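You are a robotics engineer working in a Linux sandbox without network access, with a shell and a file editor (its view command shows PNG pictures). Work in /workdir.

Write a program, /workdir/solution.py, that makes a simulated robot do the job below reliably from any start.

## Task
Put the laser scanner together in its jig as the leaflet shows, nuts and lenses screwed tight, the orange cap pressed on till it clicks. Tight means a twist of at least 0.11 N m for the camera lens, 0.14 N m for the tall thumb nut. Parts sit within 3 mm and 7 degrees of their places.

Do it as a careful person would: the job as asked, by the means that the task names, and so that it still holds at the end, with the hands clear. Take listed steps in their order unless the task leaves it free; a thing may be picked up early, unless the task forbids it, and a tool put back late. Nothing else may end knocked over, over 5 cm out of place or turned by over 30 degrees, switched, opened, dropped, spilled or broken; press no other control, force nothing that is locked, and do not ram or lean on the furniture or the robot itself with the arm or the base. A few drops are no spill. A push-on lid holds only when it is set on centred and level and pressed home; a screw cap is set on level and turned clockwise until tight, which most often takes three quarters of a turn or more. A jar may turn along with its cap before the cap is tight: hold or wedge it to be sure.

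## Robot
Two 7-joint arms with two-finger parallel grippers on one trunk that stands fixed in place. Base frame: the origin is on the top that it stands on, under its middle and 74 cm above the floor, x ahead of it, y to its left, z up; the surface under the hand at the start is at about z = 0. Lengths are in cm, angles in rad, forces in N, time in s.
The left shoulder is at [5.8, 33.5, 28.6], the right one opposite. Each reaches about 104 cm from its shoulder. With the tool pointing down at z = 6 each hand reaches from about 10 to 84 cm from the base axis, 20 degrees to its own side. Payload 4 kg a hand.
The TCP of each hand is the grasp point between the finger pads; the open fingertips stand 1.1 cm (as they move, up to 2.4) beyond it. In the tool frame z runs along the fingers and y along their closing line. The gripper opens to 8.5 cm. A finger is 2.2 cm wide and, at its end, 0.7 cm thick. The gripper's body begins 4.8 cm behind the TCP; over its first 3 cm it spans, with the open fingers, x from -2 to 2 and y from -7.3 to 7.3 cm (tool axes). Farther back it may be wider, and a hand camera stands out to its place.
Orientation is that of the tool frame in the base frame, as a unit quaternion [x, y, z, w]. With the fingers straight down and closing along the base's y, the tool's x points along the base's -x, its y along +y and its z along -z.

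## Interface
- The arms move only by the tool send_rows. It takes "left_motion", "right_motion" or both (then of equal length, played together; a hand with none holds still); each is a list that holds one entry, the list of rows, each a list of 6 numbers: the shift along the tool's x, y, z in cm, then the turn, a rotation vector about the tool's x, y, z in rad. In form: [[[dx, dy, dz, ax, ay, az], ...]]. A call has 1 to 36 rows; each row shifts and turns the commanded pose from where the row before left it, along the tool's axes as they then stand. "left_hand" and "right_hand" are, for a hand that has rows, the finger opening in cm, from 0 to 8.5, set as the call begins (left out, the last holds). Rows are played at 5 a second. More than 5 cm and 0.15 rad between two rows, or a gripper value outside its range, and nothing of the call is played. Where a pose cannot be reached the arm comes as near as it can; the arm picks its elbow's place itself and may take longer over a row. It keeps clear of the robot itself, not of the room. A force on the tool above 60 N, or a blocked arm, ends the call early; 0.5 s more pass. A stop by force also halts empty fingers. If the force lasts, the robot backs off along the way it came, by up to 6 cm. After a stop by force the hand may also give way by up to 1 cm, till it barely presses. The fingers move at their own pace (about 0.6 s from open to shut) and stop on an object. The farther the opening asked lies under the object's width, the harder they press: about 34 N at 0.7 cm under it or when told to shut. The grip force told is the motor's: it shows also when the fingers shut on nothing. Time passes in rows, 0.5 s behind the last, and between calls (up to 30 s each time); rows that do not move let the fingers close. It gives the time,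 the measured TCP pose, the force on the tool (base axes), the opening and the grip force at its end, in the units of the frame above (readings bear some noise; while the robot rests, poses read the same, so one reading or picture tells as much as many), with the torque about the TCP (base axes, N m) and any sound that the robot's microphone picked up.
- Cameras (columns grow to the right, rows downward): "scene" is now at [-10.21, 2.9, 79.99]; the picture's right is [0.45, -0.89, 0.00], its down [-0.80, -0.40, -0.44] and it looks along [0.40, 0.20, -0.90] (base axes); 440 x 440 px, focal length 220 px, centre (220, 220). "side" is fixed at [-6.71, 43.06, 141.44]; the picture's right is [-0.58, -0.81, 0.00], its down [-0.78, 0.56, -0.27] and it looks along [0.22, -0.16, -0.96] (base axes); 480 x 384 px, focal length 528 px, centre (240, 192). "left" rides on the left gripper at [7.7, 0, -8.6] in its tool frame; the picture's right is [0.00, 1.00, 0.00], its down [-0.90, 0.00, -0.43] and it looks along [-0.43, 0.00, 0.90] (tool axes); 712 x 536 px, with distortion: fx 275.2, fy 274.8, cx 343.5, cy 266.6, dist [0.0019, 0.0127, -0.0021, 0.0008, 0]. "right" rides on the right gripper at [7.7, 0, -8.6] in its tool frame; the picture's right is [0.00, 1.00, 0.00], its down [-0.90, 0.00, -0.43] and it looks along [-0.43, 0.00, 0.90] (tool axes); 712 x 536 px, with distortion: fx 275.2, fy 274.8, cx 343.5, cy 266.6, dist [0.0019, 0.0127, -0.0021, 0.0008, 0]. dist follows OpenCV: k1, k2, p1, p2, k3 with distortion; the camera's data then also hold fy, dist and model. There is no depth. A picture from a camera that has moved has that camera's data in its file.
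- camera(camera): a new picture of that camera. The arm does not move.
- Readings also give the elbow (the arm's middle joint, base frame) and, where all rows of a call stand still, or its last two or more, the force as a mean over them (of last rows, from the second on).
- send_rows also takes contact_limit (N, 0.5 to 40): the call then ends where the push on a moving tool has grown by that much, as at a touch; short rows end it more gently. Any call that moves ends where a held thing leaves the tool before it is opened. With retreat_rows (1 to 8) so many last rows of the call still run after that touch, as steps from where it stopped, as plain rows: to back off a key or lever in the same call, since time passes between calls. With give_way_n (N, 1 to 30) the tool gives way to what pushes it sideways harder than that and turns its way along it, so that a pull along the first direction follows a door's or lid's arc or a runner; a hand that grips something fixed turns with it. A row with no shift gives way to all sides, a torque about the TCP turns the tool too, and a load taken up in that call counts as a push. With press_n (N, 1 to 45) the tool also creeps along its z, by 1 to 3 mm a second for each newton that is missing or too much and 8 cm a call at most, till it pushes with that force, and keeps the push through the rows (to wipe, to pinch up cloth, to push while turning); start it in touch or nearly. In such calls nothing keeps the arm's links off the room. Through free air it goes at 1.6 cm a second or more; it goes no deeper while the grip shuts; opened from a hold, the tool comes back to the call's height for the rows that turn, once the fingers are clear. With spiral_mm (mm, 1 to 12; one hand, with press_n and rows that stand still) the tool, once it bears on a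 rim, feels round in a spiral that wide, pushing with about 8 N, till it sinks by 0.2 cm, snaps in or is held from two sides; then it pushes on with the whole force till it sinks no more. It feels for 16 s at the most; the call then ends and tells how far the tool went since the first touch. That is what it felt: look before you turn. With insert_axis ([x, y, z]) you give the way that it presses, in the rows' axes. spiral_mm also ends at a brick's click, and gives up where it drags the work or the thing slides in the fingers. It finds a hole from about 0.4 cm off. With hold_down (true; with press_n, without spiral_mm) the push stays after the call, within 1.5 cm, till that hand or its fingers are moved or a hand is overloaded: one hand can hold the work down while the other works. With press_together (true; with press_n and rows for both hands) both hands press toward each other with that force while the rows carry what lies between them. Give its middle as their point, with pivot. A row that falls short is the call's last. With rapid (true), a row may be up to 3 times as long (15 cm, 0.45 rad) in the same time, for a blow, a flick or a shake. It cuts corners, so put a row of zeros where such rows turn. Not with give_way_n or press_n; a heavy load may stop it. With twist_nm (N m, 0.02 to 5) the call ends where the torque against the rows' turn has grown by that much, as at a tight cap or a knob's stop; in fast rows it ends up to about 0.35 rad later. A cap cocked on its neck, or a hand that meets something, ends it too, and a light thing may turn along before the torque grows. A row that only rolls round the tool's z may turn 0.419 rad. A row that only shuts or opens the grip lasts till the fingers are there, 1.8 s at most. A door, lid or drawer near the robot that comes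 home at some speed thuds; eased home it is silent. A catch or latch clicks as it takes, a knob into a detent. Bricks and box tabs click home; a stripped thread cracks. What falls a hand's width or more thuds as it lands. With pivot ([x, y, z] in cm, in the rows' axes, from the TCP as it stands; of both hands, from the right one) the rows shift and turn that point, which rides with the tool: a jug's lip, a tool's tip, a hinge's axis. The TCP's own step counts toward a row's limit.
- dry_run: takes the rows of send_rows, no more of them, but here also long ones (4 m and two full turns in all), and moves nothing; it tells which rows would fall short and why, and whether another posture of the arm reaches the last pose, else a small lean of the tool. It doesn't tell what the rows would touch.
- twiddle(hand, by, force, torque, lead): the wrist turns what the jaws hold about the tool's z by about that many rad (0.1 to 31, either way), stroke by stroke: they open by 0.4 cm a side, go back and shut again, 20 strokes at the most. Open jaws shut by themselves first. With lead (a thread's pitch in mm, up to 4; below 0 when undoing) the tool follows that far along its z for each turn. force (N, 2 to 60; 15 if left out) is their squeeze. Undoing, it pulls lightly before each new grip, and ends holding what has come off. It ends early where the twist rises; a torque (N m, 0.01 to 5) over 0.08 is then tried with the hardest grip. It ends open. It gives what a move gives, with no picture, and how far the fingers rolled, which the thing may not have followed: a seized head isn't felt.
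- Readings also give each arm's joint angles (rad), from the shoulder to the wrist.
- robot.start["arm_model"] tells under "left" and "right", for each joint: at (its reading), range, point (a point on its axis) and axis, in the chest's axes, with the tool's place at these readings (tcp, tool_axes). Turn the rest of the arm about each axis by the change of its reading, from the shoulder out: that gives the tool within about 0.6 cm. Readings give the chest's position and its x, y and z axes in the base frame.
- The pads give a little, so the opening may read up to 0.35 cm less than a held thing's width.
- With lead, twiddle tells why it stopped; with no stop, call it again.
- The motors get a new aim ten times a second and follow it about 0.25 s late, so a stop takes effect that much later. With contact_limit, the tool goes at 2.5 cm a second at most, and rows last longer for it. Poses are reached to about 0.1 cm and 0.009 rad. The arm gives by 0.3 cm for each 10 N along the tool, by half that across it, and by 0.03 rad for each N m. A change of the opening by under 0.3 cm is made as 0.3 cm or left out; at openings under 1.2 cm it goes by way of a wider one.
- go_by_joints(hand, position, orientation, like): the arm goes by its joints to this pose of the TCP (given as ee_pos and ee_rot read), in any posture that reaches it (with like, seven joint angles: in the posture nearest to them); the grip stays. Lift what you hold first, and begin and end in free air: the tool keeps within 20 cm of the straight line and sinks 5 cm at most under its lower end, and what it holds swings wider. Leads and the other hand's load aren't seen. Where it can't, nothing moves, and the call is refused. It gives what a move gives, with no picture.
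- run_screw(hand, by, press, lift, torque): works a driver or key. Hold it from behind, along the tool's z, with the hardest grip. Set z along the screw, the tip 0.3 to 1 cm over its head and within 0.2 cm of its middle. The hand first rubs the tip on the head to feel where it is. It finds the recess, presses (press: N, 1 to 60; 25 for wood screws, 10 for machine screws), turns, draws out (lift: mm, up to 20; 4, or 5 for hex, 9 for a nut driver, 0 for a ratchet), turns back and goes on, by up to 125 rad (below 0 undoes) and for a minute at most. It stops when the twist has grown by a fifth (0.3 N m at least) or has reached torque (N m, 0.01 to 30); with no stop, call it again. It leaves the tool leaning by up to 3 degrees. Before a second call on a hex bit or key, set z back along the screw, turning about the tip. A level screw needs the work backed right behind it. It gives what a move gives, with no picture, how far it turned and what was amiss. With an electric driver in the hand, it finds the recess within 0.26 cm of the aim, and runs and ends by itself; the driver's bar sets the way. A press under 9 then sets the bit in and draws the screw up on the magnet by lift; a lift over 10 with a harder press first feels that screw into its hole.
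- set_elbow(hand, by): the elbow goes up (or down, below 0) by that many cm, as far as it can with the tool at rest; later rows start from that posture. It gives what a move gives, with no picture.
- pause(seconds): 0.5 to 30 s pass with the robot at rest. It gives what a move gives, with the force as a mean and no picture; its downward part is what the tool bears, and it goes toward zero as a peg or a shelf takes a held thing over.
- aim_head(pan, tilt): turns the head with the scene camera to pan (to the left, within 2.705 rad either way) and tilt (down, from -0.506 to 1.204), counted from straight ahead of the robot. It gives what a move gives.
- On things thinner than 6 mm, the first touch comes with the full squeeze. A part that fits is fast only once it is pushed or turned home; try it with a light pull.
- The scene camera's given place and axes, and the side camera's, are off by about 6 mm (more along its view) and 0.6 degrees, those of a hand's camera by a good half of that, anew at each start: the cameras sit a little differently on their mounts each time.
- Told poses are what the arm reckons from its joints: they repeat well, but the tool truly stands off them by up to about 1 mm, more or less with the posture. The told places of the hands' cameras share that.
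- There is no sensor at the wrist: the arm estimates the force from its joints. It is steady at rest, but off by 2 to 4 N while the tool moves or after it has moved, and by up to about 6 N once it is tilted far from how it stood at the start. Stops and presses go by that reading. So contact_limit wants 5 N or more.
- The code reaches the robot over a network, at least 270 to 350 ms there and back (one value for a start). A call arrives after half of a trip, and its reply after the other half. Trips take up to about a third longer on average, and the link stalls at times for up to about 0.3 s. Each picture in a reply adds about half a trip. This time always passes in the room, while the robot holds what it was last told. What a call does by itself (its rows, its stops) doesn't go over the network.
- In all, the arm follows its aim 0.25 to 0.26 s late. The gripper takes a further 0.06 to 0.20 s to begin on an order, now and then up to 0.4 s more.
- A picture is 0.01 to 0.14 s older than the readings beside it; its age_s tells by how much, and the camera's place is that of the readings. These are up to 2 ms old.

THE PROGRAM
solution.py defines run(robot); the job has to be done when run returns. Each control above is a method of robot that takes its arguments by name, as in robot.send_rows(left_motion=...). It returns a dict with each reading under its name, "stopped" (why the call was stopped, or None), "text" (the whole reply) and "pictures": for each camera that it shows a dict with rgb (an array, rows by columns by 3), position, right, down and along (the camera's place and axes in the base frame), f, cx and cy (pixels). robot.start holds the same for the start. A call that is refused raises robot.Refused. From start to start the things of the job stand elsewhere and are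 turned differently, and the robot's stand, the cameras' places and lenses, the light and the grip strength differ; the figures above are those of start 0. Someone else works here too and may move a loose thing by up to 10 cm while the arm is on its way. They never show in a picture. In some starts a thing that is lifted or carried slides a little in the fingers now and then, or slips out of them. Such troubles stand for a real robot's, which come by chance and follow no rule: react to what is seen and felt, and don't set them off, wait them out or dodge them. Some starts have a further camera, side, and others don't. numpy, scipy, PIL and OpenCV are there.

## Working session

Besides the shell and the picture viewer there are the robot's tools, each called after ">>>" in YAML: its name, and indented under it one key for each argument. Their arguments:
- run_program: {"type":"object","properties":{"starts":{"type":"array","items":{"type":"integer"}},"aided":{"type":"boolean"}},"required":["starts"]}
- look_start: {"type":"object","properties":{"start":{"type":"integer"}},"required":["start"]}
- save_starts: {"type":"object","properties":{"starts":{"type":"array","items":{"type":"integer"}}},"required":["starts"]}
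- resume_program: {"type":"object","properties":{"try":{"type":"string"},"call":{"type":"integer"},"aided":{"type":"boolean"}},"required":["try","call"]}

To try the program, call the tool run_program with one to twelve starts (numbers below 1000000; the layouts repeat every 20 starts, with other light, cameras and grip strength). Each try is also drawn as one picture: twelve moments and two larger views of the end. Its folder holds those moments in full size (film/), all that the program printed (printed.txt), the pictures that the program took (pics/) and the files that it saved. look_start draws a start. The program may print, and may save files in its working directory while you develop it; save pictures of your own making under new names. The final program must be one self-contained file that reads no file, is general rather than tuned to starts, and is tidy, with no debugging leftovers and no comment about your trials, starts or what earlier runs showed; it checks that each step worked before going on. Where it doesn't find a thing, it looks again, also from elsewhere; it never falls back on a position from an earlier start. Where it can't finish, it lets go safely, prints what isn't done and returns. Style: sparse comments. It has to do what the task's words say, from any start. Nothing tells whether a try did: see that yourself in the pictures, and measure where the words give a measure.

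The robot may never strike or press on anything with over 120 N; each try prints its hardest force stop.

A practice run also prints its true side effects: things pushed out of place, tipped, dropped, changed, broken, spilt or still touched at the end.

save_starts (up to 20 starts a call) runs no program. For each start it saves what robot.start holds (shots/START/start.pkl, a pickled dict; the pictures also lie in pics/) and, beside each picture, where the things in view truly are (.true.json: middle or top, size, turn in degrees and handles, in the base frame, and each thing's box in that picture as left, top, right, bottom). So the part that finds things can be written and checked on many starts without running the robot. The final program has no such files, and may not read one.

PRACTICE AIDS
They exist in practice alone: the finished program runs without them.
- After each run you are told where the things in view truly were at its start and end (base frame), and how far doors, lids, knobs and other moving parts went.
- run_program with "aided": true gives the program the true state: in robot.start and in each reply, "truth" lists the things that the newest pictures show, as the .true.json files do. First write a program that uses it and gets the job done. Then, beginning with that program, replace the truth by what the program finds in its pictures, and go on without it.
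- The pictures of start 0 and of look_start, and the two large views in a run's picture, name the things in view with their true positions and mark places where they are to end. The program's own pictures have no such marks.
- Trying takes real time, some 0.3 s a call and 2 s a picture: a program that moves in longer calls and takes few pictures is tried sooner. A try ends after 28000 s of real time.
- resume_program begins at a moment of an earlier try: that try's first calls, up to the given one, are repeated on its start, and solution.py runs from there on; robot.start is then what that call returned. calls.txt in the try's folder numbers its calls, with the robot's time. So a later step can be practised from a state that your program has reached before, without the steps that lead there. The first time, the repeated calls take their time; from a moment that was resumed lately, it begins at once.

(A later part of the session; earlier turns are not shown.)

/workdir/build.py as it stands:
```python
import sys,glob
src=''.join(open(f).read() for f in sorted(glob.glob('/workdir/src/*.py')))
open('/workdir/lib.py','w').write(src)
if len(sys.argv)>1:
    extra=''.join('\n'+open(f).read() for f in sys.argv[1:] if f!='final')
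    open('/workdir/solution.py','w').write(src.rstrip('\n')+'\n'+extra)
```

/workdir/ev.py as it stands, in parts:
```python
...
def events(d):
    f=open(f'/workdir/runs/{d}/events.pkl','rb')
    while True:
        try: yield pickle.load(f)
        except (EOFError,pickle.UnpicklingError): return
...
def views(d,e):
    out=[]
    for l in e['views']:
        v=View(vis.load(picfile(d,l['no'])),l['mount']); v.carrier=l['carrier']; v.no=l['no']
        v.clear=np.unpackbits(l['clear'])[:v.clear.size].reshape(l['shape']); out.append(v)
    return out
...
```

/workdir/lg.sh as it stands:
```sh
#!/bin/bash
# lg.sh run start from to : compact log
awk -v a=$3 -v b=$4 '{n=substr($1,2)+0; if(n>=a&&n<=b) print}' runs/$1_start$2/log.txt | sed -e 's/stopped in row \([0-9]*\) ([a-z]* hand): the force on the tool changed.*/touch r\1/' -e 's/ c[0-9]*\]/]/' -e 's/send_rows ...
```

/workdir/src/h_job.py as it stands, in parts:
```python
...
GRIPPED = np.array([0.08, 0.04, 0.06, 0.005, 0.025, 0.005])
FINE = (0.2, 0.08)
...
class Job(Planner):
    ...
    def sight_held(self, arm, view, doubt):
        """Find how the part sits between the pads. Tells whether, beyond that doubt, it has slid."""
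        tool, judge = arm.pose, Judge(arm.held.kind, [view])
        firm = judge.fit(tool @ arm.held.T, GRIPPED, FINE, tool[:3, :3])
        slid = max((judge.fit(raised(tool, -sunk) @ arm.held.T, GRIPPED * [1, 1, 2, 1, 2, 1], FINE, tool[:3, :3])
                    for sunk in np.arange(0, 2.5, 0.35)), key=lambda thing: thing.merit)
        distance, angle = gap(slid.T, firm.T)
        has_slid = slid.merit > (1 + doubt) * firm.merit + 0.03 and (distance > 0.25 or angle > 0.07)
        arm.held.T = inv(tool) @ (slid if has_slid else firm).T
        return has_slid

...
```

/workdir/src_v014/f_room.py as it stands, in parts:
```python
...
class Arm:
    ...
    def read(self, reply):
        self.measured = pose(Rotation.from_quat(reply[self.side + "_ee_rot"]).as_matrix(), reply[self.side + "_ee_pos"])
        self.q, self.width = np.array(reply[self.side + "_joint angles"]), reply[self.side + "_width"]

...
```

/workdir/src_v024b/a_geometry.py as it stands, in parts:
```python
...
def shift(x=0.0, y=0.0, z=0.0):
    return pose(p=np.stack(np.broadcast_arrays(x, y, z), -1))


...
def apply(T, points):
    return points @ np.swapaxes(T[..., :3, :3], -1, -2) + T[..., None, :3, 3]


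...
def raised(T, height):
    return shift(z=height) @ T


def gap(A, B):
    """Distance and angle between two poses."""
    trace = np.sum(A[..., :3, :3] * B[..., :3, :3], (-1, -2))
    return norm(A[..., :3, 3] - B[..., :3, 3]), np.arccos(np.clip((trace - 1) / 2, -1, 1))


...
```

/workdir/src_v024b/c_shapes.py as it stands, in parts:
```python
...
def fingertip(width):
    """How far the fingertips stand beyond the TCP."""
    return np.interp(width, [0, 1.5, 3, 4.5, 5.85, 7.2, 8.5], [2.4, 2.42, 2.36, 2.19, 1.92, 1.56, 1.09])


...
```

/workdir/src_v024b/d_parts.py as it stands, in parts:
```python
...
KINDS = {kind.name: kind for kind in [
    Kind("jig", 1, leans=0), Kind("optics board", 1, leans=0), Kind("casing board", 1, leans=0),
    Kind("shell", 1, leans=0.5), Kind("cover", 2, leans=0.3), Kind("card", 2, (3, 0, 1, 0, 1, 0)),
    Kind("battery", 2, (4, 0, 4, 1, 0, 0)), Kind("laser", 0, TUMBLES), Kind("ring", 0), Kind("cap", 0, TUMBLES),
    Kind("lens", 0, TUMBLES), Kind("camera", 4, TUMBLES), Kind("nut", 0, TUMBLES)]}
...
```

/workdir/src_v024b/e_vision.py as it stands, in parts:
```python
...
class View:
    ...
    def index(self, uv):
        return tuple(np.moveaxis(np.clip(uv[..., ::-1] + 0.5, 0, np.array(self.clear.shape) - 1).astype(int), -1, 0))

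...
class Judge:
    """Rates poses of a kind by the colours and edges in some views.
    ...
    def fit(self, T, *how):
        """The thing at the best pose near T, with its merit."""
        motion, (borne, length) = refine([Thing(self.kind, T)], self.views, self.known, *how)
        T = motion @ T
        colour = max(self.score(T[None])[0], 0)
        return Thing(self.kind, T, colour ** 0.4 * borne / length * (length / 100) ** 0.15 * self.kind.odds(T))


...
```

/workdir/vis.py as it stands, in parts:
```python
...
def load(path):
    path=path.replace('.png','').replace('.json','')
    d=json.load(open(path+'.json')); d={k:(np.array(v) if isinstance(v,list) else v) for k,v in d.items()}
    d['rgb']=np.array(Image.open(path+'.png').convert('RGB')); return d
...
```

```bash
cd /workdir && cat src/g_plan.py; cat dev_hook.py
```

```text
# ---------------------------------------------------------------- planning

SHUNNED = 30  # the cost of a last resort


class Grip:
    """The tool poses, in a kind's frame, at which the pads close along the y of the axes on two opposite patches."""

    def __init__(self, name, width, span, z0, z1, axes=np.eye(4)):
        self.kind, self.width, self.axes = KINDS[name], width, axes
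        leans = np.arange(-180, 180, 7.5) if self.kind.faces[0] < 1 else np.arange(-45, 46, 7.5)
        lean, across, depth = grid(np.radians(leans), np.arange(-3, 4) * 0.28, np.arange(-0.3, 1.5, 0.13))
        tip, middle = fingertip(width), self.axes @ shift(z=(z0 + z1 - self.kind.shape.height) / 2)
        tools = middle @ turn("y", lean) @ DOWN @ shift(across, 0, depth - tip)

        def on_pad(points):
            x, _, z = np.moveaxis(spread(inv(tools), points), -1, 0)
            return x, z, np.minimum(1.1 - np.abs(x), tip - z)

        u, v = grid(np.linspace(-span, span, 7 if span else 1), np.linspace(z0 - z1, z1 - z0, 17) / 2)
        x, z, bite = on_pad(apply(middle, np.c_[u, 0 * u, v]))
        extent = np.hypot(*[np.maximum(np.where(bite > 0.1, a, -9).max(1) - np.where(bite > 0.1, a, 9).min(1), 0) for a in (x, z)])
        wider = self.kind.hull[np.abs(self.kind.hull @ self.axes[:3, 1]) > width / 2 + 0.1]
        enough = bite.max(1) > 0.08 if min(2 * span or 1, z1 - z0) < 0.35 else (extent > 0.45) & (bite.max(1) > 0.3)
        good = enough & (on_pad(wider)[2] < -0.2).all(1)
        self.tools, self.lean, self.across = tools[good], lean[good], across[good]
        self.cost = 0.6 / np.maximum(extent[good], 0.2) + 0.3 / bite.max(1)[good] + 0.15 * np.abs(self.across)
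        self.cost += SHUNNED * axes[:3, 3].any()
        self.tips = self.tools[:, 2, 3] - tip + self.kind.shape.height / 2
        self.turns = self.kind.alikes if self.kind.spin else turn("z", np.arange(24) * PI / 12)

    def rests(self):
        """The faces that the kind can be set down on with the jaws level, with the holds that allow it and their costs."""
        found = []
        for T in turn("y", np.arange(4) * PI / 2) @ inv(self.axes):
            face = raised(T, -apply(T, self.kind.skin[:, :3])[:, 2].min())
            tools = face @ self.tools
            cost = self.cost + 3 * self.overhang(tools) + tilt_of(tools @ DOWN) ** 2 + tilt_of(face)
            drop = np.minimum(self.overhang(tools), 0.55 if self.width < 2.5 else 0)
            cost += finger_cost(raised(tools, drop), self.width, self.width + 1.4, FLAT)
            if face[2, 3] < 2.6:
                found.append((face, self.tools[np.isfinite(cost)], cost[np.isfinite(cost)]))
        return found

    def overhang(self, tools):
        """By how much these tool poses have to be raised for the fingertips to clear the table."""
        tips = np.r_[hand_points(self.width)[0], hand_points(self.width + 1.4)[0]]
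        return np.maximum(0.15 - spread(tools, tips)[..., 2].min(-1), 0)


def rank(T):
    """0 for upright, 1 for lying and 2 for upside down."""
    return round(tilt_of(T) / (PI / 2))


def lies_thin(thing):
    return np.ptp(apply(thing.T, thing.kind.hull)[:, 2]) < 0.5


ENDWISE, TOP_TO_FOOT = turn("z", PI / 2), turn("x", PI / 2)
GRIPS = [
    *[Grip("shell", 5.8, 1.6, 0, 1.33, flat(x, 0, 0, yaw)) for x in (0, 4, -4) for yaw in (0, PI)],
    *[Grip("cover", 5.8, 1.6, 0, 2.2, shift(x)) for x in (0, 4, -4)],
    Grip("card", 0.3, 1.6, 0.8, 2.5), Grip("card", 7.6, 0.15, 1.5, 2.5, ENDWISE), Grip("card", 2.5, 1.6, 1.1, 1.4, TOP_TO_FOOT),
    Grip("battery", 1.0, 1.6, 0.4, 2.5), Grip("battery", 7.0, 0.5, 0, 2.5, ENDWISE), Grip("battery", 2.5, 1.6, 0.75, 1.75, TOP_TO_FOOT),
    Grip("laser", 1.22, 0, 2.55, 4.2), Grip("laser", 1.8, 0, 0, 2.55), Grip("camera", 3.0, 1.5, 0, 2.55),
    Grip("nut", 2.2, 0, 1.15, 2.3), Grip("ring", 4.2, 0, 0, 0.9), Grip("cap", 2.1, 0, 0, 1.4), Grip("lens", 2.8, 0, 0.82, 3.3),
    *[Grip(name, height, 0.4, height / 2 - 0.4, height / 2 + 0.4, TOP_TO_FOOT)
      for name in ("laser", "camera", "nut", "cap", "lens") for height in [SHAPES[name].height]]]

# Thread length and pitch, the torque to ask for, and how high over the part's foot the fingers sweep clear.
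Thread = namedtuple("Thread", "length pitch torque tips")
THREADS = {"nut": Thread(0.7, 0.1, 0.26, 1.25), "lens": Thread(0.35, 0.125, 0.24, 2.1)}

Move = namedtuple("Move", "cost arm grip hold pick play outcome")
Stance = namedtuple("Stance", "tool q")
RELEASE, STANDOFF = 0.8, 6.0
FLAT = Relief([])
SLOPES = [UP] + [UP + slant * turn("z", k * PI / 4)[:3, 0] for slant in (0.4, 1.0) for k in range(8)]


def finger_cost(tools, width, opening, relief):
    """The cost of how near the gripper comes to the things; infinite where it would touch them."""
    cost, index = np.full(len(tools), np.inf), np.flatnonzero(tools[:, 2, 2] < -0.5)
    (shut, _), (wide, body) = hand_points(width), hand_points(min(opening, 8.5))
    fingers = np.r_[shut, wide]
    for points, margin, least in ((shut[shut[:, 2] > fingertip(width) - 0.01], 0.2, 0.09), (fingers, 0.2, 0.09), (body, 0.6, 0.5)):
        if len(index):
            over = np.concatenate([relief.over(spread(part, points), margin).min(-1)
                                   for part in np.array_split(tools[index], len(index) // 500 + 1)])
            cost[index] = np.where(over > least, 0.06 / np.clip(over, 0.01, 0.4) if points is not body else
                                   cost[index] + 0.5 / np.clip(over, 0.01, 2), np.inf)
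            index = index[over > least]
    for margin in (0.4, 0.8) if len(index) else ():
        cost[index] += 0.35 * (relief.over(spread(tools[index], fingers[::3]), margin).min(-1) < 0.05)
    return cost


def stages(start, end, laden):
    """The postures by which to go from one stance to another. A load goes in short stages, which keeps it slow."""
    count = max(np.abs(end.q - start.q)[:6].max() / 1.2, gap(start.tool, end.tool)[0] / 5 if laden else 0)
    return np.linspace(start.q, end.q, int(count) + 2)[1:]


class Planner:
    """Works out postures, ways and grasps among the things that are known."""

    def __init__(self, arms):
        self.arms, self.room, self.fixed, self.placed, self.loose = arms, None, [], [], []

    def things(self, *without):
        return [thing for thing in self.fixed + self.placed + self.loose if thing not in without]

    def other(self, arm):
        return next(other for other in self.arms if other is not arm)

    def clearance(self, arm, q, tools, hand, obstacles):
        """How far postures, with the hand's balls, keep from the room, the table, the pillars and the obstacles."""
        points = np.concatenate([limbs(arm.side, q), apply(tools, hand[:, :3])], 1)
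        count = points.shape[1] - len(hand)
        distance = np.minimum(self.room.distance(points), to_segment(points, PILLARS[self.other(arm).side]) - 5)
        distance[:, 6:] = np.minimum(distance[:, 6:], to_segment(points[:, 6:], PILLARS[arm.side]) - 6)
        distance[:, :count] = np.minimum(distance[:, :count], points[:, :count, 2] - 3)
        for *centre, radius in obstacles:
            distance = np.minimum(distance, norm(points - centre) - radius - 2)
        return (distance - np.r_[np.full(count, 4.8), hand[:, 3]]).min(1)

    def postures(self, arm, tools, width, obstacles=None):
        """For each row of tool poses the best postures of one swivel, and their cost, which soars after two failures there."""
        if obstacles is None:
            obstacles = self.other(arm).balls(self.other(arm).parking)
        best, cost = np.zeros(tools.shape[:2] + (7,)), np.full(len(tools), np.inf)
        for swivel in (0, 0.35, -0.35, 0.7, -0.7):
            index = np.flatnonzero(cost > 0.6 + abs(swivel))
            q = inverse(arm.side, tools[index], swivel)
            good = (slack(q) > 0).all(1) & (np.ptp(q, axis=1).max(-1) < 1.5)
            index, q = index[good], q[good]
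            if len(index):
                free = self.clearance(arm, q.reshape(-1, 7), tools[index].reshape(-1, 4, 4), hand_balls(width), obstacles).reshape(len(q), -1)
                new = (1.2 * abs(swivel) + 2 * np.maximum(0.3 - slack(q), 0) + 0.05 * q[..., 6] ** 2 + 0.25 * np.maximum(5 - free, 0)
                       + 3 * np.maximum(0.3 - np.abs(q[..., 5]), 0) * np.abs(q[..., 4]) + np.where(free > 0.8, 0, np.inf)).max(1)
                better = new < cost[index]
                best[index[better]], cost[index[better]] = q[better], new[better]
        failures = sum(((distance < 2) & (angle < 0.2)).any(1) for distance, angle in (gap(tools, tool) for tool in arm.failed))
        return best, cost + SHUNNED * np.maximum(failures - 1, 0)

    def accesses(self, arm, tools, width):
        """Postures and costs for tool poses that are also to be left backwards and upwards."""
        q, cost = self.postures(arm, np.stack([tools, tools @ shift(z=-STANDOFF), raised(tools, STANDOFF / 2),
                                               raised(tools, STANDOFF + 1)], 1), width)
        return q[:, 0], cost

    def route(self, arm, goal):
        """Up (aslant if need be), over by the joints, and down. Returns the stances from the first top to the last."""
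        relief, obstacles, hand = Relief(self.things()), self.other(arm).balls(), hand_balls(arm.width)
        points = np.concatenate(hand_points(round(arm.width, 1)))[::3]
        if arm.held:
            load = apply(arm.held.T, arm.held.kind.hull)
            points, hand = np.r_[points, load], np.r_[hand, column(load[::8], 0.5)]

        def margins(q, tools):
            return self.clearance(arm, q, tools, hand, obstacles), relief.over(spread(tools, points), 1.6).min(-1), slack(q)

        nodes, lifts, heights = [], [], np.arange(0, 25, 1.5)
        for tool, posture in Stance(arm.pose, arm.q), goal:
            for slope in SLOPES:
                tools = shift(*np.outer(slope, heights)) @ tool
                q = np.r_[[posture], follow(arm.side, posture, tools[1:])]
                room, over, ease = margins(q, tools)
                near = relief.over(spread(tools, points), 0.4).min(-1)
                free = (room > min(0.5, room[0] - 0.2)) & (ease > min(-0.04, ease[0] - 0.02)) & (near >= min(0.3, near[0]))
                index = np.flatnonzero(np.cumprod(free) * (over > 2.3))[::2]
                if len(index):
                    break
            nodes += map(Stance, tools[index], q[index])
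            lifts.append(heights[index])
        starts, ends = np.arange(len(lifts[0])), len(lifts[0]) + np.arange(len(lifts[1]))
        verdicts = {}
        for scatter in (0, 0.25, 0.5, 0.9) if len(starts) and len(ends) else ():
            if scatter:
                a, b = (np.array([nodes[i].q for i in RNG.choice(group, 300)]) for group in (starts, ends))
                q = a + (b - a) * RNG.uniform(-0.5, 1.5, (300, 1)).clip(0, 1) + RNG.normal(0, scatter, (300, 7)) * [1, 0.5, 1, 1, 1, 1, 1]
                tools = forward(arm.side, q)[7]
                room, over, ease = margins(q, tools)
                good = (room > 2.5) & (over > 3) & (ease > 0.05) & (tools[:, 2, 2] < -0.3)
                nodes += list(map(Stance, tools[good], q[good]))[:50]
            q = np.array([node.q for node in nodes])
            graph = np.zeros((len(q) + 2,) * 2)
            graph[2:, 2:] = 1 + 3 * np.abs(q[:, None] - q).max(-1) + norm(q[:, None] - q)
            graph[0, 2 + starts], graph[2 + ends, 1] = 0.1 + 0.15 * lifts[0], 0.1 + 0.15 * lifts[1]
            for _ in range(120):
                for (i, j), free in verdicts.items():
                    graph[2 + i, 2 + j] *= free
                before, way = dijkstra(graph, indices=0, return_predecessors=True)[1], []
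                while before[way[0] + 2 if way else 1] > 0:
                    way.insert(0, before[way[0] + 2 if way else 1] - 2)
                for i, j in set(zip(way, way[1:])) - set(verdicts):
                    path = np.linspace(q[i], q[j], 4 + int(15 * np.abs(q[j] - q[i]).max()))
                    room, over, _ = margins(path, forward(arm.side, path)[7])
                    verdicts[i, j] = over.min() > 2 and room.min() > min(2, room[0] - 0.2, room[-1] - 0.2)
                if not way:
                    break
                if all(verdicts[leg] for leg in zip(way, way[1:])):
                    legs = np.concatenate([stages(nodes[i], nodes[j], arm.held) for i, j in zip(way, way[1:])])[:-1]
                    return [nodes[way[0]], *map(Stance, forward(arm.side, legs)[7], legs), nodes[way[-1]]]
        raise Setback(f"there is no free way for the {arm.side} arm")

    def parking(self, arm):
        """A stance at the arm's own side of the table."""
        x, y, z, yaw = grid([14, 22, 30, 36], np.arange(36, 70, 4), [22, 28], PI + np.arange(-3, 4) * 0.5)
        tools = flat(x, y * SIDES[arm.side], z, yaw) @ DOWN
        q, cost = self.postures(arm, tools[:, None], 8.5, [])
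        best = (cost - 0.06 * np.minimum(y, 56) + 0.01 * x).argmin()
        return Stance(tools[best], q[best, 0])

    def vantage(self, arm, aim, eyes, yaw=None):
        """The cost and the stances of one tool orientation that put the camera at these places around the aim."""
        yaws, pitch, roll, scale = grid(np.arange(16) * PI / 8, [0, 0.3, -0.3, 0.55, -0.55], [0, 0.3, -0.3, 0.55, -0.55], [1, 1.3])
        R = (turn("z", yaws) @ DOWN @ turn("y", pitch) @ turn("x", roll))[:, None, :3, :3]
        offsets = scale[:, None, None] * np.multiply(eyes, [1, 1, -1]) - MOUNT[:3, 3]
        tools = pose(R, aim + (R @ offsets[..., None])[..., 0])
        q, cost = self.postures(arm, tools, 8.5)
        over = Relief(self.things()).over(spread(tools.reshape(-1, 4, 4), np.concatenate(hand_points(8.5))[::4]), 1.6)
        cost[(over.reshape(len(R), -1).min(1) < 2.5) | (tools[..., 2, 3].min(1) < 8.5)] = np.inf
        cost += 0.25 * np.abs(q[:, 0] - arm.q).max(1) + 1.5 * np.hypot(pitch, roll) + 4 * (scale - 1) + RNG.uniform(0, 0.15, len(R))
        best = (cost + (0 if yaw is None else 2 * np.abs(wrap(yaws - yaw)))).argmin()
        return cost[best], list(map(Stance, tools[best], q[best]))

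    def reaches(self, arms, grip, holds, frames, opening, relief, roughly=False):
        """For each arm the costs and postures of the holds (rows) on a thing in each of the frames (columns).

        Roughly, one posture stands for all holds of the same lean.
        """
        tools = frames @ holds[:, None]
        fingers = finger_cost(tools.reshape(-1, 4, 4), grip.width, opening, relief).reshape(tools.shape[:2])
        leans = np.unique(holds[:, :3, 2].round(3) + 0, axis=0, return_inverse=True)[1].ravel() if roughly else np.arange(len(holds))
        rows, columns = np.nonzero(np.isfinite(fingers))
        _, sample, group = np.unique(leans[rows] * len(frames) + columns, return_index=True, return_inverse=True)
        for arm in arms:
            q, cost = np.zeros(fingers.shape + (7,)), fingers.copy()
            postures, strain = self.accesses(arm, tools[rows[sample], columns[sample]], opening)
< truncated lines 245-276 >
... :3, 2].round(3)),
                                 Move(total[best], arm, grip, holds[row], Stance(picks.tool[best], picks.q[best]), play, None))
        return list(moves.values())

    def spot(self, arm, grip, hold, face, start, relief, takers):
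        """The cost and stance of the best place in the open to set a thing down, within the takers' reach."""
        room, count = self.room, 2500
        goals = flat(RNG.uniform(10, room.far - 20, count), RNG.uniform(room.right + 9, room.left - 12, count), 0,
                     RNG.uniform(-PI, PI, count)) @ face
        hull = spread(goals, grip.kind.hull[::3]) * [1, 1, 0]
        crowding = sum(relief.over(hull, margin).min(-1) < -0.05 for margin in (1.6, 3.0, 5.0))
        ranges = [norm((goals[:, :3, 3] - shoulder(taker.side))[:, :2]) for taker in takers]
        cost = (0.7 * crowding + 0.015 * norm(goals[:, :3, 3] - start) + 0.15 * np.abs(np.clip(goals[:, 0, 3], 24, room.far - 32) - goals[:, 0, 3])
                + 0.15 * np.maximum(np.abs(np.array(ranges) - 52) - 10, 0).min(0))
        index = np.argsort(cost)
        index = index[((crowding < 3) & room.is_bare(hull).all(-1))[index]][:250]
        tools = raised(goals[index] @ hold, grip.overhang((face @ hold)[None])[0])
        q, strain = self.accesses(arm, tools, grip.width + 1.4)
        cost = cost[index] + strain + finger_cost(tools, grip.width, grip.width + 1.4, relief)
        if not np.isfinite(cost).any():
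            return np.inf, None
        return cost.min(), Stance(tools[cost.argmin()], q[cost.argmin()])

    def detours(self, thing, relief, play, takers, worst):
        """Moves that set the thing down in the open, on a face of that rank or better."""
        moves = []
        for grip in (grip for grip in GRIPS if grip.kind is thing.kind):
            for face, holds, costs in grip.rests:
                if rank(face) <= min(worst, rank(thing.T)):
                    moves += [(move, face) for move in self.picks(thing, grip, self.arms, holds, costs, play, relief)]
        for move, face in sorted(moves, key=lambda pair: pair[0].cost)[:6]:
            _, stance = self.spot(move.arm, move.grip, move.hold, face, thing.place, relief, takers)
            if stance:
                yield move._replace(outcome=stance)

    def plan(self, thing, seat):
        """The first move on the way to the seat: straight there, or by way of the table."""
        relief, seatings = Relief(self.things(thing)), self.seatings(thing.kind, seat)
        takers = [arms[0] for _, arms, _, _ in seatings]

        def first(thing, stops, play):
            if not stops:
                moves = [move for way in seatings for move in self.picks(thing, *way, play, relief)]
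                return min(moves, key=lambda move: move.cost, default=None)
            for move in self.detours(thing, relief, play, takers, stops - 1):
                then = first(Thing(thing.kind, FLAT.rested(thing.kind, (move.outcome.tool @ inv(move.hold))[None])[0]), stops - 1, 1.4)
                if then:
                    return move._replace(cost=max(move.cost, then.cost))

        moves = []
        for stops, play in ((0, 1.4), (0, 0.8), (1, 1.4), (1, 0.8), (2, 1.4), (2, 0.8), (3, 0.8)) if seatings else ():
            moves += filter(None, [first(thing, stops, play)])
            if moves and moves[-1].cost < SHUNNED:
                break
        return min(moves, key=lambda move: move.cost // SHUNNED, default=None)

    def clearing(self, thing):
        """A neighbour that may be in the thing's way, and a move that takes it into the open."""
        gaps = {other: separation(thing, other) for other in self.loose if other is not thing}
        for other in sorted((other for other in gaps if gaps[other] < 4), key=gaps.get):
            for move in self.detours(other, Relief(self.things(other)), 0.8, self.arms, 2):
                return other, move
        raise Setback(f"the {thing.kind.name} can't be got at")


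# ================= dev hook =================
import os, pickle, time, traceback
np.set_printoptions(precision=2, suppress=True, linewidth=200)
_NAMES={'assembly jig':'jig','back shell':'shell','flat battery':'battery','circuit card':'card','front cover':'cover','laser module':'laser','camera module':'camera','lamp ring':'ring','camera lens':'lens','tall thumb nut':'nut','laser window cap':'cap','optics parts board':'optics board','casing parts board':'casing board','laser scanner leaflet':'leaflet'}
class _D: f=None; t=0; n=0; pic=-1; truth={}; ev=None; job=None; depth=0; now={}; armed=None; dropped=set(); fake=False; tstamp={}
def _log(*a): print(f'[{_D.n} t{_D.t:.0f} c{time.process_time():.0f}]'+'  '*_D.depth,*a,file=_D.f,flush=True)
def _tp(name,t): return flat(*t['centre'],np.radians(t['yaw']))@(shift(0.7) if name=='shell' else np.eye(4))
def _vs(name,T):
    ts=_D.truth.get(name)
    s=f'{name} {T[:3,3]} tilt {np.degrees(tilt_of(T)):.0f}'
    if not ts: return s
    t=min(ts,key=lambda t:norm(_tp(name,t)[:3,3]-T[:3,3])); P=_tp(name,t); k=KINDS[name]
    y='' if not k.spin else f' dyaw {np.degrees(wrap((yaw_of(T)-yaw_of(P))*k.spin)/k.spin):.1f}'
    return s+f' | true tilt {t["tilt"]} err {(T-P)[:3,3]}{y}'
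class _Proxy:
    def __init__(s,r): s.r=r; s.start=r.start; s.Refused=r.Refused
    def __getattr__(s,name):
        def f(**k):
            _D.n+=1
            try: r=getattr(s.r,name)(**k)
            except s.r.Refused as e: _log('REFUSED',name,e); raise
            _D.t=r.get('time_s',_D.t)
            if r.get('truth') is not None and name=='camera':
                new={}
                for t in r['truth']: new.setdefault(_NAMES.get(t['name'],t['name']),[]).append(t)
                _D.now=new
                for n,ts in new.items():
                    old=[o for o in _D.truth.get(n,[]) if all(norm(np.array(o['centre'])-t['centre'])>1 for t in ts)]
                    _D.truth[n]=(ts+old)[:2 if n in('camera','nut','ring','lens') else 1]
            if name=='camera':
                _D.pic+=1
                for p in r['pictures'].values(): p['no']=_D.pic
            else:
                h=k.get('hand') or ('left' if 'left_motion' in k else 'right')
                extra=[l for l in r['text'].split('\n') if not l.startswith(('left_','right_','time_s','chest','head','joints allow','truth')) and 'joints allow' not in l]
                F=np.array(r[h+'_contact_force'])
                opts={a:b for a,b in k.items() if a not in('hand','position','orientation','like','left_motion','right_motion')}
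                if r['stopped'] or opts or norm(F)>7 or any('heard' in l or 'reach' in l for l in extra):
                    _log('.',name,h,opts,'p',np.array(r[h+'_ee_pos']),'F',F.round(1),'w',r[h+'_width'],'g',r[h+'_gripper_force'],'STOP '+str(r['stopped']) if r['stopped'] else '',' | '.join(extra)[:330])
            return r
        return f
def _light(v): return dict(no=v.no,carrier=v.carrier,mount=v.mount.copy(),clear=np.packbits(v.clear>0),shape=v.clear.shape)
def _things(L): return [(t.kind.name,t.T.copy(),t.merit) for t in L]
def _event(what,views,**k):
    j=_D.job
    pickle.dump(dict(what=what,n=_D.n,views=[_light(v) for v in views],fixed=_things(j.fixed),placed=_things(j.placed),loose=_things(j.loose),truth=dict(_D.truth),now=getattr(_D,'now',{}),**k),_D.ev); _D.ev.flush()
_vi=View.__init__
def _view_init(s,picture,*a,**k): _vi(s,picture,*a,**k); s.no=picture.get('no',-1)
View.__init__=_view_init
_find=find
def find(names,views,known,allowed,hints=(),least=0.2,contest=1.0):
    r=_find(names,views,known,allowed,hints,least,contest)
    if not names: return r
    _event('find',views,names=list(names),contest=contest,known=_things(known),hints=_things(hints),result=_things(r))
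    _log('find',names,'pics',[v.no for v in views] if len(views)<5 else len(views))
    for t in r: _log(f'   {t.merit:.2f}',_vs(t.kind.name,t.T))
    return r
def _wrap(cls,name,before=None,after=None):
    f=getattr(cls,name)
    def g(s,*a,**k):
        if before: before(s,*a,**k)
        _D.depth+=1
        try: r=f(s,*a,**k)
        finally: _D.depth-=1
        if after: after(s,r,*a,**k)
        return r
    setattr(cls,name,g)
def _snap(j,step):
    _log('=== attempt',step.name,len(j.placed))
    st=dict(fixed=_things(j.fixed),placed=_things(j.placed),loose=_things(j.loose),room=j.room.__dict__,pic=_D.pic,
            arms=[dict(mount=a.mount,pose=a.pose,bias=a.bias,is_parked=a.is_parked,q=a.q) for a in j.arms])
    pickle.dump(st,open(f'state{_D.n}.pkl','wb'))
def _mv(m):
    if m is None: return None
    return f'{m.arm.side} w{m.grip.width} play {m.play} cost {m.cost:.1f} lean {np.degrees(PI-tilt_of(m.pick.tool)):.0f} hold {inv(m.hold)[:3,3]} '+('seat' if m.outcome is None else f'table {m.outcome.tool[:3,3]} lean {np.degrees(PI-tilt_of(m.outcome.tool)):.0f}')
_wrap(Job,'carry',_snap)
_wrap(Job,'plan',after=lambda j,r,t,s:_log('plan',_mv(r)))
_wrap(Job,'furnish',after=lambda j,r,v:_log('room',j.room.far,j.room.right,j.room.left,j.room.leaflet,_D.truth.get('leaflet',[{}])[0].get('centre')))
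_wrap(Job,'prepare',after=lambda j,r:[_log('jig',_vs('jig',j.fixed[0].T))]+[_log('mount',(a.mount-MOUNT)[:3,3],np.degrees(rotvec(a.mount@inv(MOUNT)))) for a in j.arms])
_wrap(Job,'recover',lambda j,e:_log('!!! SETBACK',type(e).__name__,e,'@',traceback.extract_tb(e.__traceback__)[1:][-3:] and [f.name for f in traceback.extract_tb(e.__traceback__) if f.name!='g']))
_wrap(Job,'align',lambda j,v,*a:(_event('align',v),setattr(_D,'old',j.fixed[0].T.copy())),lambda j,r,*a:_log(f'align dz {r:.2f} moved',(j.fixed[0].T-_D.old)[:2,3],_vs('jig',j.fixed[0].T)))
_wrap(Job,'sight_held',lambda j,a,v,*x:(_event('held',[v],tool=a.pose,held=_things([a.held]),width=a.grip.width),setattr(_D,'oldh',a.held.T.copy())),
      lambda j,r,a,*x:_log('held','SLID' if r else '','moved',(a.held.T-_D.oldh)[:3,3],np.degrees(rotvec(a.held.T@inv(_D.oldh))).round(0),_vs(a.held.kind.name,a.pose@a.held.T)))
_wrap(Job,'lower',after=lambda j,r,a,t,*x,**k:_log(f'lower stopped {(a.pose-t)[2,3]:.2f} above'))
_wrap(Job,'sight',after=lambda j,r,*x:_log(f'sight {r.merit:.2f}',_vs(r.kind.name,r.T)))
_wrap(Job,'clearing',after=lambda j,r,*x:_log('clearing',r[0].kind.name,_mv(r[1])))
_wrap(Job,'review',after=lambda j,r,a,p:_log('verdict',r,'' if r==any(norm((_tp(p.kind.name,t)-p.T)[:3,3])<0.45 for t in _D.now.get(p.kind.name,[])) or not _D.now else '!!! REVIEW WRONG'))
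for _n in ('pick','insert','set_down','screw','click','survey','put_aside'): _wrap(Job,_n,lambda j,*a,_n=_n,**k:_log(_n))
_refine=refine
def refine(things,views,others=(),*a,**k):
    r=_refine(things,views,others,*a,**k)
    if traceback.extract_stack(limit=2)[0].name=='find_jig': _log('jig support',r[1])
    if traceback.extract_stack(limit=2)[0].name=='pick':
        T=things[0].T; n=things[0].kind.name; U=r[0]@T
        _event('fit pick',views,T=T,name=n,known=_things(others)); _log(f'fit pick {r[1][0]/r[1][1]:.2f} pics',[v.no for v in views],'moved',(U-T)[:3,3],f'{np.degrees(KINDS[n].gap(U,T)[1]):.1f}deg',_vs(n,U))
    return r
_fit=Judge.fit
def _jfit(s,T,*a,**k):
    r=_fit(s,T,*a,**k)
    caller=traceback.extract_stack(limit=2)[0].name
    if caller=='<listcomp>': caller=traceback.extract_stack(limit=3)[0].name
    if caller in('pick','sight'):
        _event('fit '+caller,s.views,T=T,name=s.kind.name,known=_things(s.known)); _log(f'fit {caller} {r.merit:.2f} pics',[v.no for v in s.views],'moved',(r.T-T)[:3,3],f'{np.degrees(s.kind.gap(r.T,T)[1]):.1f}deg',_vs(s.kind.name,r.T))
    return r
Judge.fit=_jfit
_ji=Job.__init__
def _jinit(s,*a): _ji(s,*a); _D.job=s
Job.__init__=_jinit
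CAP=6
_START=int(os.getcwd().rsplit('start',1)[1]) if 'start' in os.getcwd() else 0
CHAOS=100<=_START<1000
_rec=Job.recover
def _recover(j,e):
    _rec(j,e)
    if j.setbacks>=CAP: raise Defeat('DEV CAP '+str(e))
Job.recover=_recover
_sv=Job.survey
def _survey(j):
    _D.tstamp['s']=_D.tstamp.get('s',0)+1
    if _D.tstamp['s']>6: raise Defeat('DEV too many surveys')
    _sv(j)
Job.survey=_survey
if CHAOS:
    _cr=np.random.default_rng(_START)
    def _drop(a):
        _log('CHAOS drop',a.held.kind.name,_D.armed,(a.pose@a.held.T)[:3,3]); _D.armed=None
        h,a.held=a.held,None; a.set_jaws(min(a.grip.width+1.0,8.5)); a.robot.pause(seconds=1); a.held=h
        raise Slip(f'the {h.kind.name} slipped out')
    def _arm_chaos(j,r,thing,move):
        k=len(j.placed)
        if k not in _D.dropped and move.outcome is None:
            _D.dropped.add(k)
            if _cr.random()<(0.9 if thing.kind.name=='card' else 0.4): _D.armed=str(_cr.choice(['lift','early','way','hover'],p=[0.15,0.45,0.3,0.1]))
            if _START>=200: _D.armed=str(_cr.choice(['hover','near','way'],p=[0.4,0.5,0.1])) if _cr.random()<0.35 else None
        if _D.armed=='lift': _drop(move.arm)
    _wrap(Job,'pick',after=_arm_chaos)
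    _sw=Arm.swing
    def _swing(a,q,T,*x):
        if a.held and _D.armed in('early','way'):
            q=a.q+(q-a.q)*(_cr.uniform(0.03,0.3) if _D.armed=='early' else _cr.uniform(0.3,0.95)); _sw(a,q,forward(a.side,q)[7]); _drop(a)
        _sw(a,q,T,*x)
    Arm.swing=_swing
    def _hovered(j,r,a,s):
        if _D.armed=='near':
            w=_cr.uniform(0,2*PI); d=_cr.uniform(0.2,3.5); a.move(shift(d*np.cos(w),d*np.sin(w),2)@a.pose)
        if _D.armed: _drop(a)
    _wrap(Job,'hover',after=_hovered)
    _tw=Arm.twiddle
    def _twiddle(a,by,*x):
        if by<0: _D.fake=True
        if _START%4==0 and not _D.fake and a.grip.kind.name==('lens' if _START%8 else 'nut') and by>3:
            _tw(a,0.7,*x); a.stopped='fake torque asked'; return 0.7
        return _tw(a,by,*x)
    Arm.twiddle=_twiddle
if _START==1041:
    _tw2=Arm.twiddle
    def _twiddle2(a,by,*x):
        if by<0: _D.fake=True
        if not _D.fake and a.grip.kind.name==('lens' if _START%2 else 'nut') and by>3:
            if _START>=1043: _tw2(a,0.7,*x); a.stopped='fake torque asked'; return 0.7
            if not _D.tstamp.get('tight'):
                r=_tw2(a,by,*x)
                _D.tstamp['tight']=bool(a.stopped)
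            a.stopped=''; return 13
        return _tw2(a,by,*x)
    Arm.twiddle=_twiddle2
RESUME=None
_run=run
def run(robot):
    _D.f=open('log.txt','w'); _D.ev=open('events.pkl','wb')
    if 'left_ee_pos' not in robot.start: robot.start=robot.pause(seconds=0.5)
    if RESUME:
        st=pickle.load(open(RESUME,'rb'))
        def prep(j):
            for k in('fixed','placed','loose'): setattr(j,k,[Thing(KINDS[n],T,m) for n,T,m in st[k]])
            j.room=Room.__new__(Room); j.room.__dict__.update(st['room'])
            for a,d in zip(j.arms,st['arms']): a.mount[:]=d['mount']; a.is_parked=d['is_parked']; a.parking=j.parking(a)
        Job.prepare=prep
    try: _run(_Proxy(robot))
    except BaseException: _log(traceback.format_exc()); raise
    finally:
        import resource
        _log('END placed',len(_D.job.placed),'rss',resource.getrusage(resource.RUSAGE_SELF).ru_maxrss//1024)
```

```bash
cd /workdir && python build.py dev_hook.py && cat ev.py && ls runs | sed 's/_start.*//' | uniq -c | tail -12 && df -h . | tail -1
```

```text
from data import *
def events(d):
    f=open(f'/workdir/runs/{d}/events.pkl','rb')
    while True:
        try: yield pickle.load(f)
        except (EOFError,pickle.UnpicklingError): return
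_files={}
def picfile(d,no):
    if d not in _files: _files[d]=[f for f in sorted(glob.glob(f'/workdir/runs/{d}/pics/*.png'),key=lambda f:int(os.path.basename(f).split('_')[0])) if '/000_' not in f]
    return _files[d][no]
def views(d,e):
    out=[]
    for l in e['views']:
        v=View(vis.load(picfile(d,l['no'])),l['mount']); v.carrier=l['carrier']; v.no=l['no']
        v.clear=np.unpackbits(l['clear'])[:v.clear.size].reshape(l['shape']); out.append(v)
    return out
def things(L): return [Thing(KINDS[n],T,m) for n,T,m in L]
def tpose(name,t): return flat(*t['centre'],np.radians(t['yaw']))@(shift(0.7) if name=='shell' else np.eye(4))
def shade(v,im_only=False):
    w=View.__new__(View); w.__dict__.update(v.__dict__); w.rgb=np.where(v.clear[...,None]>0,v.rgb,(v.rgb*0.5+np.array([90,0,0])).astype(np.uint8)); return w
      3 013
     10 014
     10 015
      3 016
     10 017
     10 018
     10 019
     10 020
     10 021
     10 022
      1 023
     10 024
/dev/vda        252G   12G   71G  14% /
```

```bash
cd /workdir && cat > t71.py <<'E'
from ev import *
import sys,time
np.set_printoptions(precision=2,suppress=True,linewidth=170)
idx=pickle.load(open('cache/held_index.pkl','rb'))
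part=int(sys.argv[1])
rng=np.random.default_rng(1)
sel=[r for r in idx if int(r[0][:3])>=20 and (abs(r[4])>0.3 or rng.random()<0.35)]
dirs=sorted({r[0] for r in sel})[part::2]
n=fp=0
for d in dirs:
    want={r[1]:r for r in sel if r[0]==d}
    for e in events(d):
        if e['what']!='held' or e['n'] not in want: continue
        r=want[e['n']]; (name,H,_),=e['held']; tool=e['tool']; view,=views(d,e)
        judge=Judge(KINDS[name],[view])
        firm=judge.fit(tool@H,GRIPPED,FINE,tool[:3,:3])
        slid=max((judge.fit(raised(tool,-s)@H,GRIPPED*[1,1,2,1,2,1],FINE,tool[:3,:3]) for s in np.arange(0,2.5,0.35)),key=lambda t:t.merit)
        dist,ang=gap(slid.T,firm.T); doubt=0.35 if r[3] else 0.1
        hs=slid.merit>(1+doubt)*firm.merit+0.03 and (dist>0.25 or ang>0.07)
        n+=1
        est=((slid if hs else firm).T-tool@H)[2,3]
        if hs or abs(r[4])>0.3:
            print(d,e['n'],name,'first' if r[3] else 'again',f'true dz {r[4]:.2f} est {est:.2f} slid {hs} merits {firm.merit:.2f} {slid.merit:.2f} slidz {(slid.T-tool@H)[2,3]:.2f}', 'WRONG' if abs(est-r[4])>0.3 else '',flush=True)
print('n',n)
E
(python t71.py 0 > o1.txt 2>&1 &  python t71.py 1 > o2.txt 2>&1; wait); cat o1.txt o2.txt
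```

```text
020_start1010 484 cover first true dz -0.67 est -0.78 slid True merits 0.23 0.62 slidz -0.78 
021_start134 61 shell first true dz -0.50 est -0.32 slid False merits 0.37 0.50 slidz -0.55 
022_start1012 303 camera first true dz -2.23 est -2.33 slid True merits 0.00 0.26 slidz -2.33 
022_start1012 307 camera again true dz -1.04 est -1.31 slid True merits 0.16 0.26 slidz -1.31 
024_start1053 609 lens again true dz 0.36 est -0.01 slid False merits 0.30 0.30 slidz -0.01 WRONG
n 97
020_start1017 216 camera first true dz -1.58 est -1.55 slid True merits 0.00 0.38 slidz -1.55 
022_start1044 635 lens again true dz 0.35 est 0.01 slid False merits 0.40 0.39 slidz 0.01 WRONG
024_start1041 200 battery again true dz 0.89 est -0.00 slid False merits 0.23 0.28 slidz -1.45 WRONG
024_start1045 69 shell first true dz -0.59 est -0.65 slid True merits 0.40 0.59 slidz -0.65 
n 99
```

```bash
cd /workdir && ./lg.sh 024 1041 180 215 230; echo; ./lg.sh 024 1053 600 616 200
```

```text
[180 t413] insert
[193 t432] . left {contact_limit: 20} p [24.74 22.46 9.64] F [-1.8 0.7 0.2] w 0.99 g 20.9 
[194 t434] . left {contact_limit: 20} p [24.72 22.42 8.04] F [0.6 -0.2 -0.4] w 0.99 g 20.6 
[195 t434] held SLID moved [-0.2 0.07 0.88] [0. -14. -0.] battery [24.66 22.47 4.45] tilt 14 | true tilt 1 err [-0.34 -0.03 -0.85] dyaw -0.6
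[198 t448] . left {contact_limit: 20} p [25.77 22.5 10.49] F [0.5 0. -0.1] w 0.99 g 21.4 
[199 t450] . left {contact_limit: 20} p [25.8 22.48 8.77] F [-0.1 -0.4 -0.4] w 0.99 g 21.3 
[200 t450] held moved [0. 0.03 0. ] [0. 1. 0.] battery [25.02 22.57 5.31] tilt 1 | true tilt 14 err [0.02 0.17 -0.89] dyaw -0.7
[200 t450] align dz -0.04 moved [0.03 0.11] jig [24.8 24.54 1.2 ] tilt 0 | true tilt 0 err [-0.1 0.14 -0. ] dyaw 0.2
[201 t452] . left {contact_limit: 10} p [25.74 22.52 7.74] F [0.8 -0.2 0.7] w 0.99 g 20.7 
[202 t455] . left {contact_limit: 5} p [25.74 22.51 6.54] F [2.1 0.8 0.7] w 0.99 g 20.4 STOP touch r10
[202 t455] lower stopped 0.02 above
[203 t457] . left {press_n: 8} p [25.71 22.51 6.5 ] F [1.4 0.6 6.4] w 0.99 g 20.4 
[204 t459] . left {left_hand: 1.8} p [25.68 22.54 6.5 ] F [1.9 0.2 -0.2] w 1.79 g 0.0 
[206 t462] . left {contact_limit: 20} p [26.21 22.51 12.49] F [0.6 0.6 1.1] w 1.79 g 0.1 
[207 t464] . left {left_hand: 8.5} p [26.25 22.51 12.48] F [1.3 1.6 0.3] w 8.51 g 0.1 
[213 t472] align dz 0.02 moved [0.02 0.05] jig [24.82 24.59 1.2 ] tilt 0 | true tilt 0 err [-0.08 0.19 -0. ] dyaw 0.3
[213 t472] fit sight 0.49 pics [50, 51, 52] moved [-0.19 -0.06 0.14] 1.4deg battery [24.88 22.64 3.24] tilt 1 | true tilt 7 err [-0.02 0.14 -0.26] dyaw 1.0
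[213 t472] fit sight 0.61 pics [50, 51, 52] moved [-0.09 0.04 -0.03] 7.1deg battery [24.98 22.74 3.43] tilt 7 | true tilt 7 err [0.08 0.24 -0.07] dyaw 0.3
[213 t472] fit sight 0.45 pics [50, 51, 52] moved [0.07 0.05 -0.05] 1.1deg battery [25.14 22.75 3.75] tilt 0 | true tilt 7 err [0.24 0.25 0.25] dyaw 1.2
[213 t472] sight 0.61 battery [24.98 22.74 3.43] tilt 7 | true tilt 7 err [0.08 0.24 -0.07] dyaw 0.3
[213 t472] verdict False 
[213 t472] !!! SETBACK Setback the battery is not in its place @ [assemble, advance]
[213 t472] === attempt battery 2

[604 t1688] . left {contact_limit: 20} p [33.66 1.41 12. ] F [-0.5 0.6 1.4] w 2.73 g 36.9 
[605 t1688] held SLID moved [-0.04 0.01 0.39] [0. -1. 0.] lens [33.53 1.34 8.64] tilt 1 | true tilt 1 err [-0.17 -0.06 -0.36]
[608 t1694] . left {contact_limit: 20} p [33.62 1.41 12.36] F [-0.4 1.9 1.1] w 2.73 g 37.2 
[609 t1694] held moved [0. -0. 0.01] [-0. -0. -0.] lens [33.53 1.34 9.03] tilt 0 | true tilt 1 err [-0.17 0.04 -0.37]
[609 t1694] align dz 0.05 moved [0.05 0. ] jig [26.43 2.04 1.19] tilt 0 | true tilt 0 err [-0.07 -0.06 -0.01] dyaw 0.2
[610 t1696] . left {contact_limit: 10} p [33.68 1.35 11.45] F [0.2 1.1 0.9] w 2.73 g 36.9 
[611 t1699] . left {contact_limit: 5} p [33.68 1.37 10.4 ] F [-0.3 0.5 1.5] w 2.73 g 36.8 
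[611 t1699] lower stopped -0.50 above
[612 t1701] . left {press_n: 8} p [33.68 1.37 10.38] F [-1.2 1.7 7.6] w 2.73 g 36.9 
[612 t1701] screw
[613 t1711] . twiddle left {by: 3, force: 15, torque: 0.24, lead: 1.25} p [33.6 1.36 10.09] F [-0.7 1.3 0.9] w 4.09 g 0.0 fingers rolled: 3.002 | strokes: 2
[614 t1712] . left {contact_limit: 10} p [33.72 1.4 10.28] F [-1. 2.1 0.3] w 4.09 g 0.0 
[615 t1771] . twiddle left {by: 13, force: 15, torque: 0.24, lead: 1.25} p [33.66 1.47 10.15] F [1.4 2.2 0.8] w 4.09 g 0.2 fingers rolled: 13.003 | strokes: 5
[616 t1772] . left {contact_limit: 10} p [33.62 1.38 10.01] F [1.8 2.5 1.5] w 4.09 g 0.1 
```

```bash
cd /workdir && sed -i 's/rng.random()<0.35/True/' t71.py && time (python t71.py 0 > o1.txt 2>&1 &  python t71.py 1 > o2.txt 2>&1; wait); cat o1.txt o2.txt
```

```text
020_start1010 484 cover first true dz -0.67 est -0.78 slid True merits 0.23 0.62 slidz -0.78 
021_start122 603 nut again true dz -0.12 est -0.09 slid True merits 0.31 0.39 slidz -0.09 
021_start126 421 camera first true dz -0.29 est -0.36 slid True merits 0.23 0.37 slidz -0.36 
021_start134 61 shell first true dz -0.50 est -0.32 slid False merits 0.37 0.50 slidz -0.55 
022_start1012 303 camera first true dz -2.23 est -2.33 slid True merits 0.00 0.26 slidz -2.33 
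022_start1012 307 camera again true dz -1.04 est -1.31 slid True merits 0.16 0.26 slidz -1.31 
024_start1010 495 nut first true dz -0.11 est -0.28 slid True merits 0.26 0.42 slidz -0.28 
024_start1041 195 battery first true dz -0.00 est -2.42 slid True merits 0.18 0.29 slidz -2.42 WRONG
024_start1041 200 battery again true dz 0.89 est -0.00 slid False merits 0.23 0.28 slidz -1.45 WRONG
024_start1045 69 shell first true dz -0.59 est -0.65 slid True merits 0.40 0.59 slidz -0.65 
024_start1053 605 lens first true dz -0.03 est -0.39 slid True merits 0.18 0.28 slidz -0.39 WRONG
024_start1053 609 lens again true dz 0.36 est -0.01 slid False merits 0.30 0.30 slidz -0.01 WRONG
n 266
020_start1017 216 camera first true dz -1.58 est -1.55 slid True merits 0.00 0.38 slidz -1.55 
022_start1044 631 lens first true dz -0.25 est -0.62 slid True merits 0.20 0.38 slidz -0.62 WRONG
022_start1044 635 lens again true dz 0.35 est 0.01 slid False merits 0.40 0.39 slidz 0.01 WRONG
n 276
real	0m41.201s
user	1m16.808s
sys	0m1.088s
```

```bash
cd /workdir && python - <<'E'
p='src/h_job.py'
s=open(p).read()
old=s[s.index("        tool, judge = arm.pose, Judge(arm.held.kind, [view])"):s.index("        distance, angle = gap(slid.T, firm.T)")]
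new='''        tool, taken, judge = arm.pose, arm.pose @ arm.held.T, Judge(arm.held.kind, [view])
        bite = apply(taken, arm.held.kind.hull)[:, 2].max() - (tool @ shift(z=fingertip(arm.grip.width)))[2, 3]
        firm = judge.fit(taken, GRIPPED, FINE, tool[:3, :3])
        slid = max((judge.fit(raised(taken, -sunk), GRIPPED * [1, 1, 2, 1, 2, 1], FINE, tool[:3, :3])
                    for sunk in np.arange(0, np.clip(bite, 0.5, 2.5), 0.35)), key=lambda thing: thing.merit)
'''
s=s.replace(old,new)
open(p,'w').write(s)
p='t71.py'
s=open(p).read()
s=s.replace("np.arange(0,2.5,0.35)","np.arange(0,np.clip(bite,0.5,2.5),0.35)").replace("        firm=judge","        bite=apply(tool@H,KINDS[name].hull)[:,2].max()-(tool@shift(z=fingertip(e['width'])))[2,3]\n        firm=judge").replace("f'true dz","f'bite {bite:.2f} true dz").replace(">=20 and",">=15 and")
open(p,'w').write(s)
E
python build.py dev_hook.py; time (python t71.py 0 > o1.txt 2>&1 &  python t71.py 1 > o2.txt 2>&1; wait); cat o1.txt o2.txt
```

```text
017_start100 386 cover first bite 1.74 true dz -0.40 est -0.41 slid True merits 0.25 0.49 slidz -0.41 
017_start100 729 nut again bite 0.78 true dz 0.31 est 0.08 slid False merits 0.39 0.40 slidz 0.13 
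017_start100 738 nut again bite 0.85 true dz 0.31 est 0.04 slid False merits 0.39 0.40 slidz 0.07 
017_start104 177 battery first bite 1.14 true dz -0.35 est -0.03 slid False merits 0.33 0.37 slidz -0.39 WRONG
017_start104 186 battery again bite 1.13 true dz -0.36 est -0.01 slid False merits 0.32 0.35 slidz -0.41 WRONG
017_start104 194 battery again bite 1.10 true dz -0.30 est 0.00 slid False merits 0.33 0.34 slidz -0.50 WRONG
018_start207 811 lens first bite 1.08 true dz -0.73 est -0.90 slid True merits 0.10 0.37 slidz -0.90 
020_start1017 216 camera first bite 2.89 true dz -1.58 est -1.55 slid True merits 0.00 0.38 slidz -1.55 
022_start1044 631 lens first bite 1.08 true dz -0.25 est -0.62 slid True merits 0.20 0.38 slidz -0.62 WRONG
022_start1044 635 lens again bite 0.46 true dz 0.35 est 0.01 slid False merits 0.40 0.39 slidz 0.01 WRONG
n 469
015_start2 308 camera first bite 2.89 true dz -0.23 est -0.24 slid True merits 0.24 0.39 slidz -0.24 
015_start2 578 lens first bite 1.08 true dz -0.36 est -0.55 slid True merits 0.22 0.38 slidz -0.55 
017_start103 301 card first bite 1.07 true dz -0.31 est -0.02 slid False merits 0.28 0.28 slidz -0.35 
017_start103 310 card again bite 1.06 true dz -0.32 est 0.00 slid False merits 0.23 0.27 slidz -0.60 WRONG
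017_start106 62 shell first bite 4.74 true dz -0.38 est -0.26 slid False merits 0.47 0.54 slidz -0.47 
018_start200 94 card first bite 1.07 true dz -0.46 est -0.04 slid False merits 0.22 0.23 slidz -0.67 WRONG
018_start200 103 card again bite 1.05 true dz -0.33 est 0.00 slid False merits 0.23 0.23 slidz 0.01 WRONG
018_start200 446 cover first bite 1.74 true dz -0.66 est -0.76 slid True merits 0.27 0.51 slidz -0.76 
020_start1010 484 cover first bite 0.81 true dz -0.67 est -0.78 slid True merits 0.23 0.62 slidz -0.78 
021_start122 603 nut again bite 0.89 true dz -0.12 est -0.09 slid True merits 0.31 0.39 slidz -0.09 
021_start126 421 camera first bite 2.89 true dz -0.29 est -0.36 slid True merits 0.23 0.37 slidz -0.36 
021_start134 61 shell first bite 4.61 true dz -0.50 est -0.32 slid False merits 0.37 0.50 slidz -0.55 
022_start1012 303 camera first bite 2.89 true dz -2.23 est -2.33 slid True merits 0.00 0.26 slidz -2.33 
022_start1012 307 camera again bite 1.70 true dz -1.04 est -1.31 slid True merits 0.16 0.26 slidz -1.31 
024_start1010 495 nut first bite 0.93 true dz -0.11 est -0.28 slid True merits 0.26 0.42 slidz -0.28 
024_start1041 200 battery again bite 0.18 true dz 0.89 est -0.00 slid False merits 0.23 0.25 slidz 0.06 WRONG
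024_start1045 69 shell first bite 4.61 true dz -0.59 est -0.65 slid True merits 0.40 0.59 slidz -0.65 
024_start1053 605 lens first bite 1.08 true dz -0.03 est -0.39 slid True merits 0.18 0.28 slidz -0.39 WRONG
024_start1053 609 lens again bite 0.69 true dz 0.36 est -0.01 slid False merits 0.30 0.30 slidz -0.01 WRONG
n 451
real	0m55.182s
user	1m43.335s
sys	0m1.357s
```

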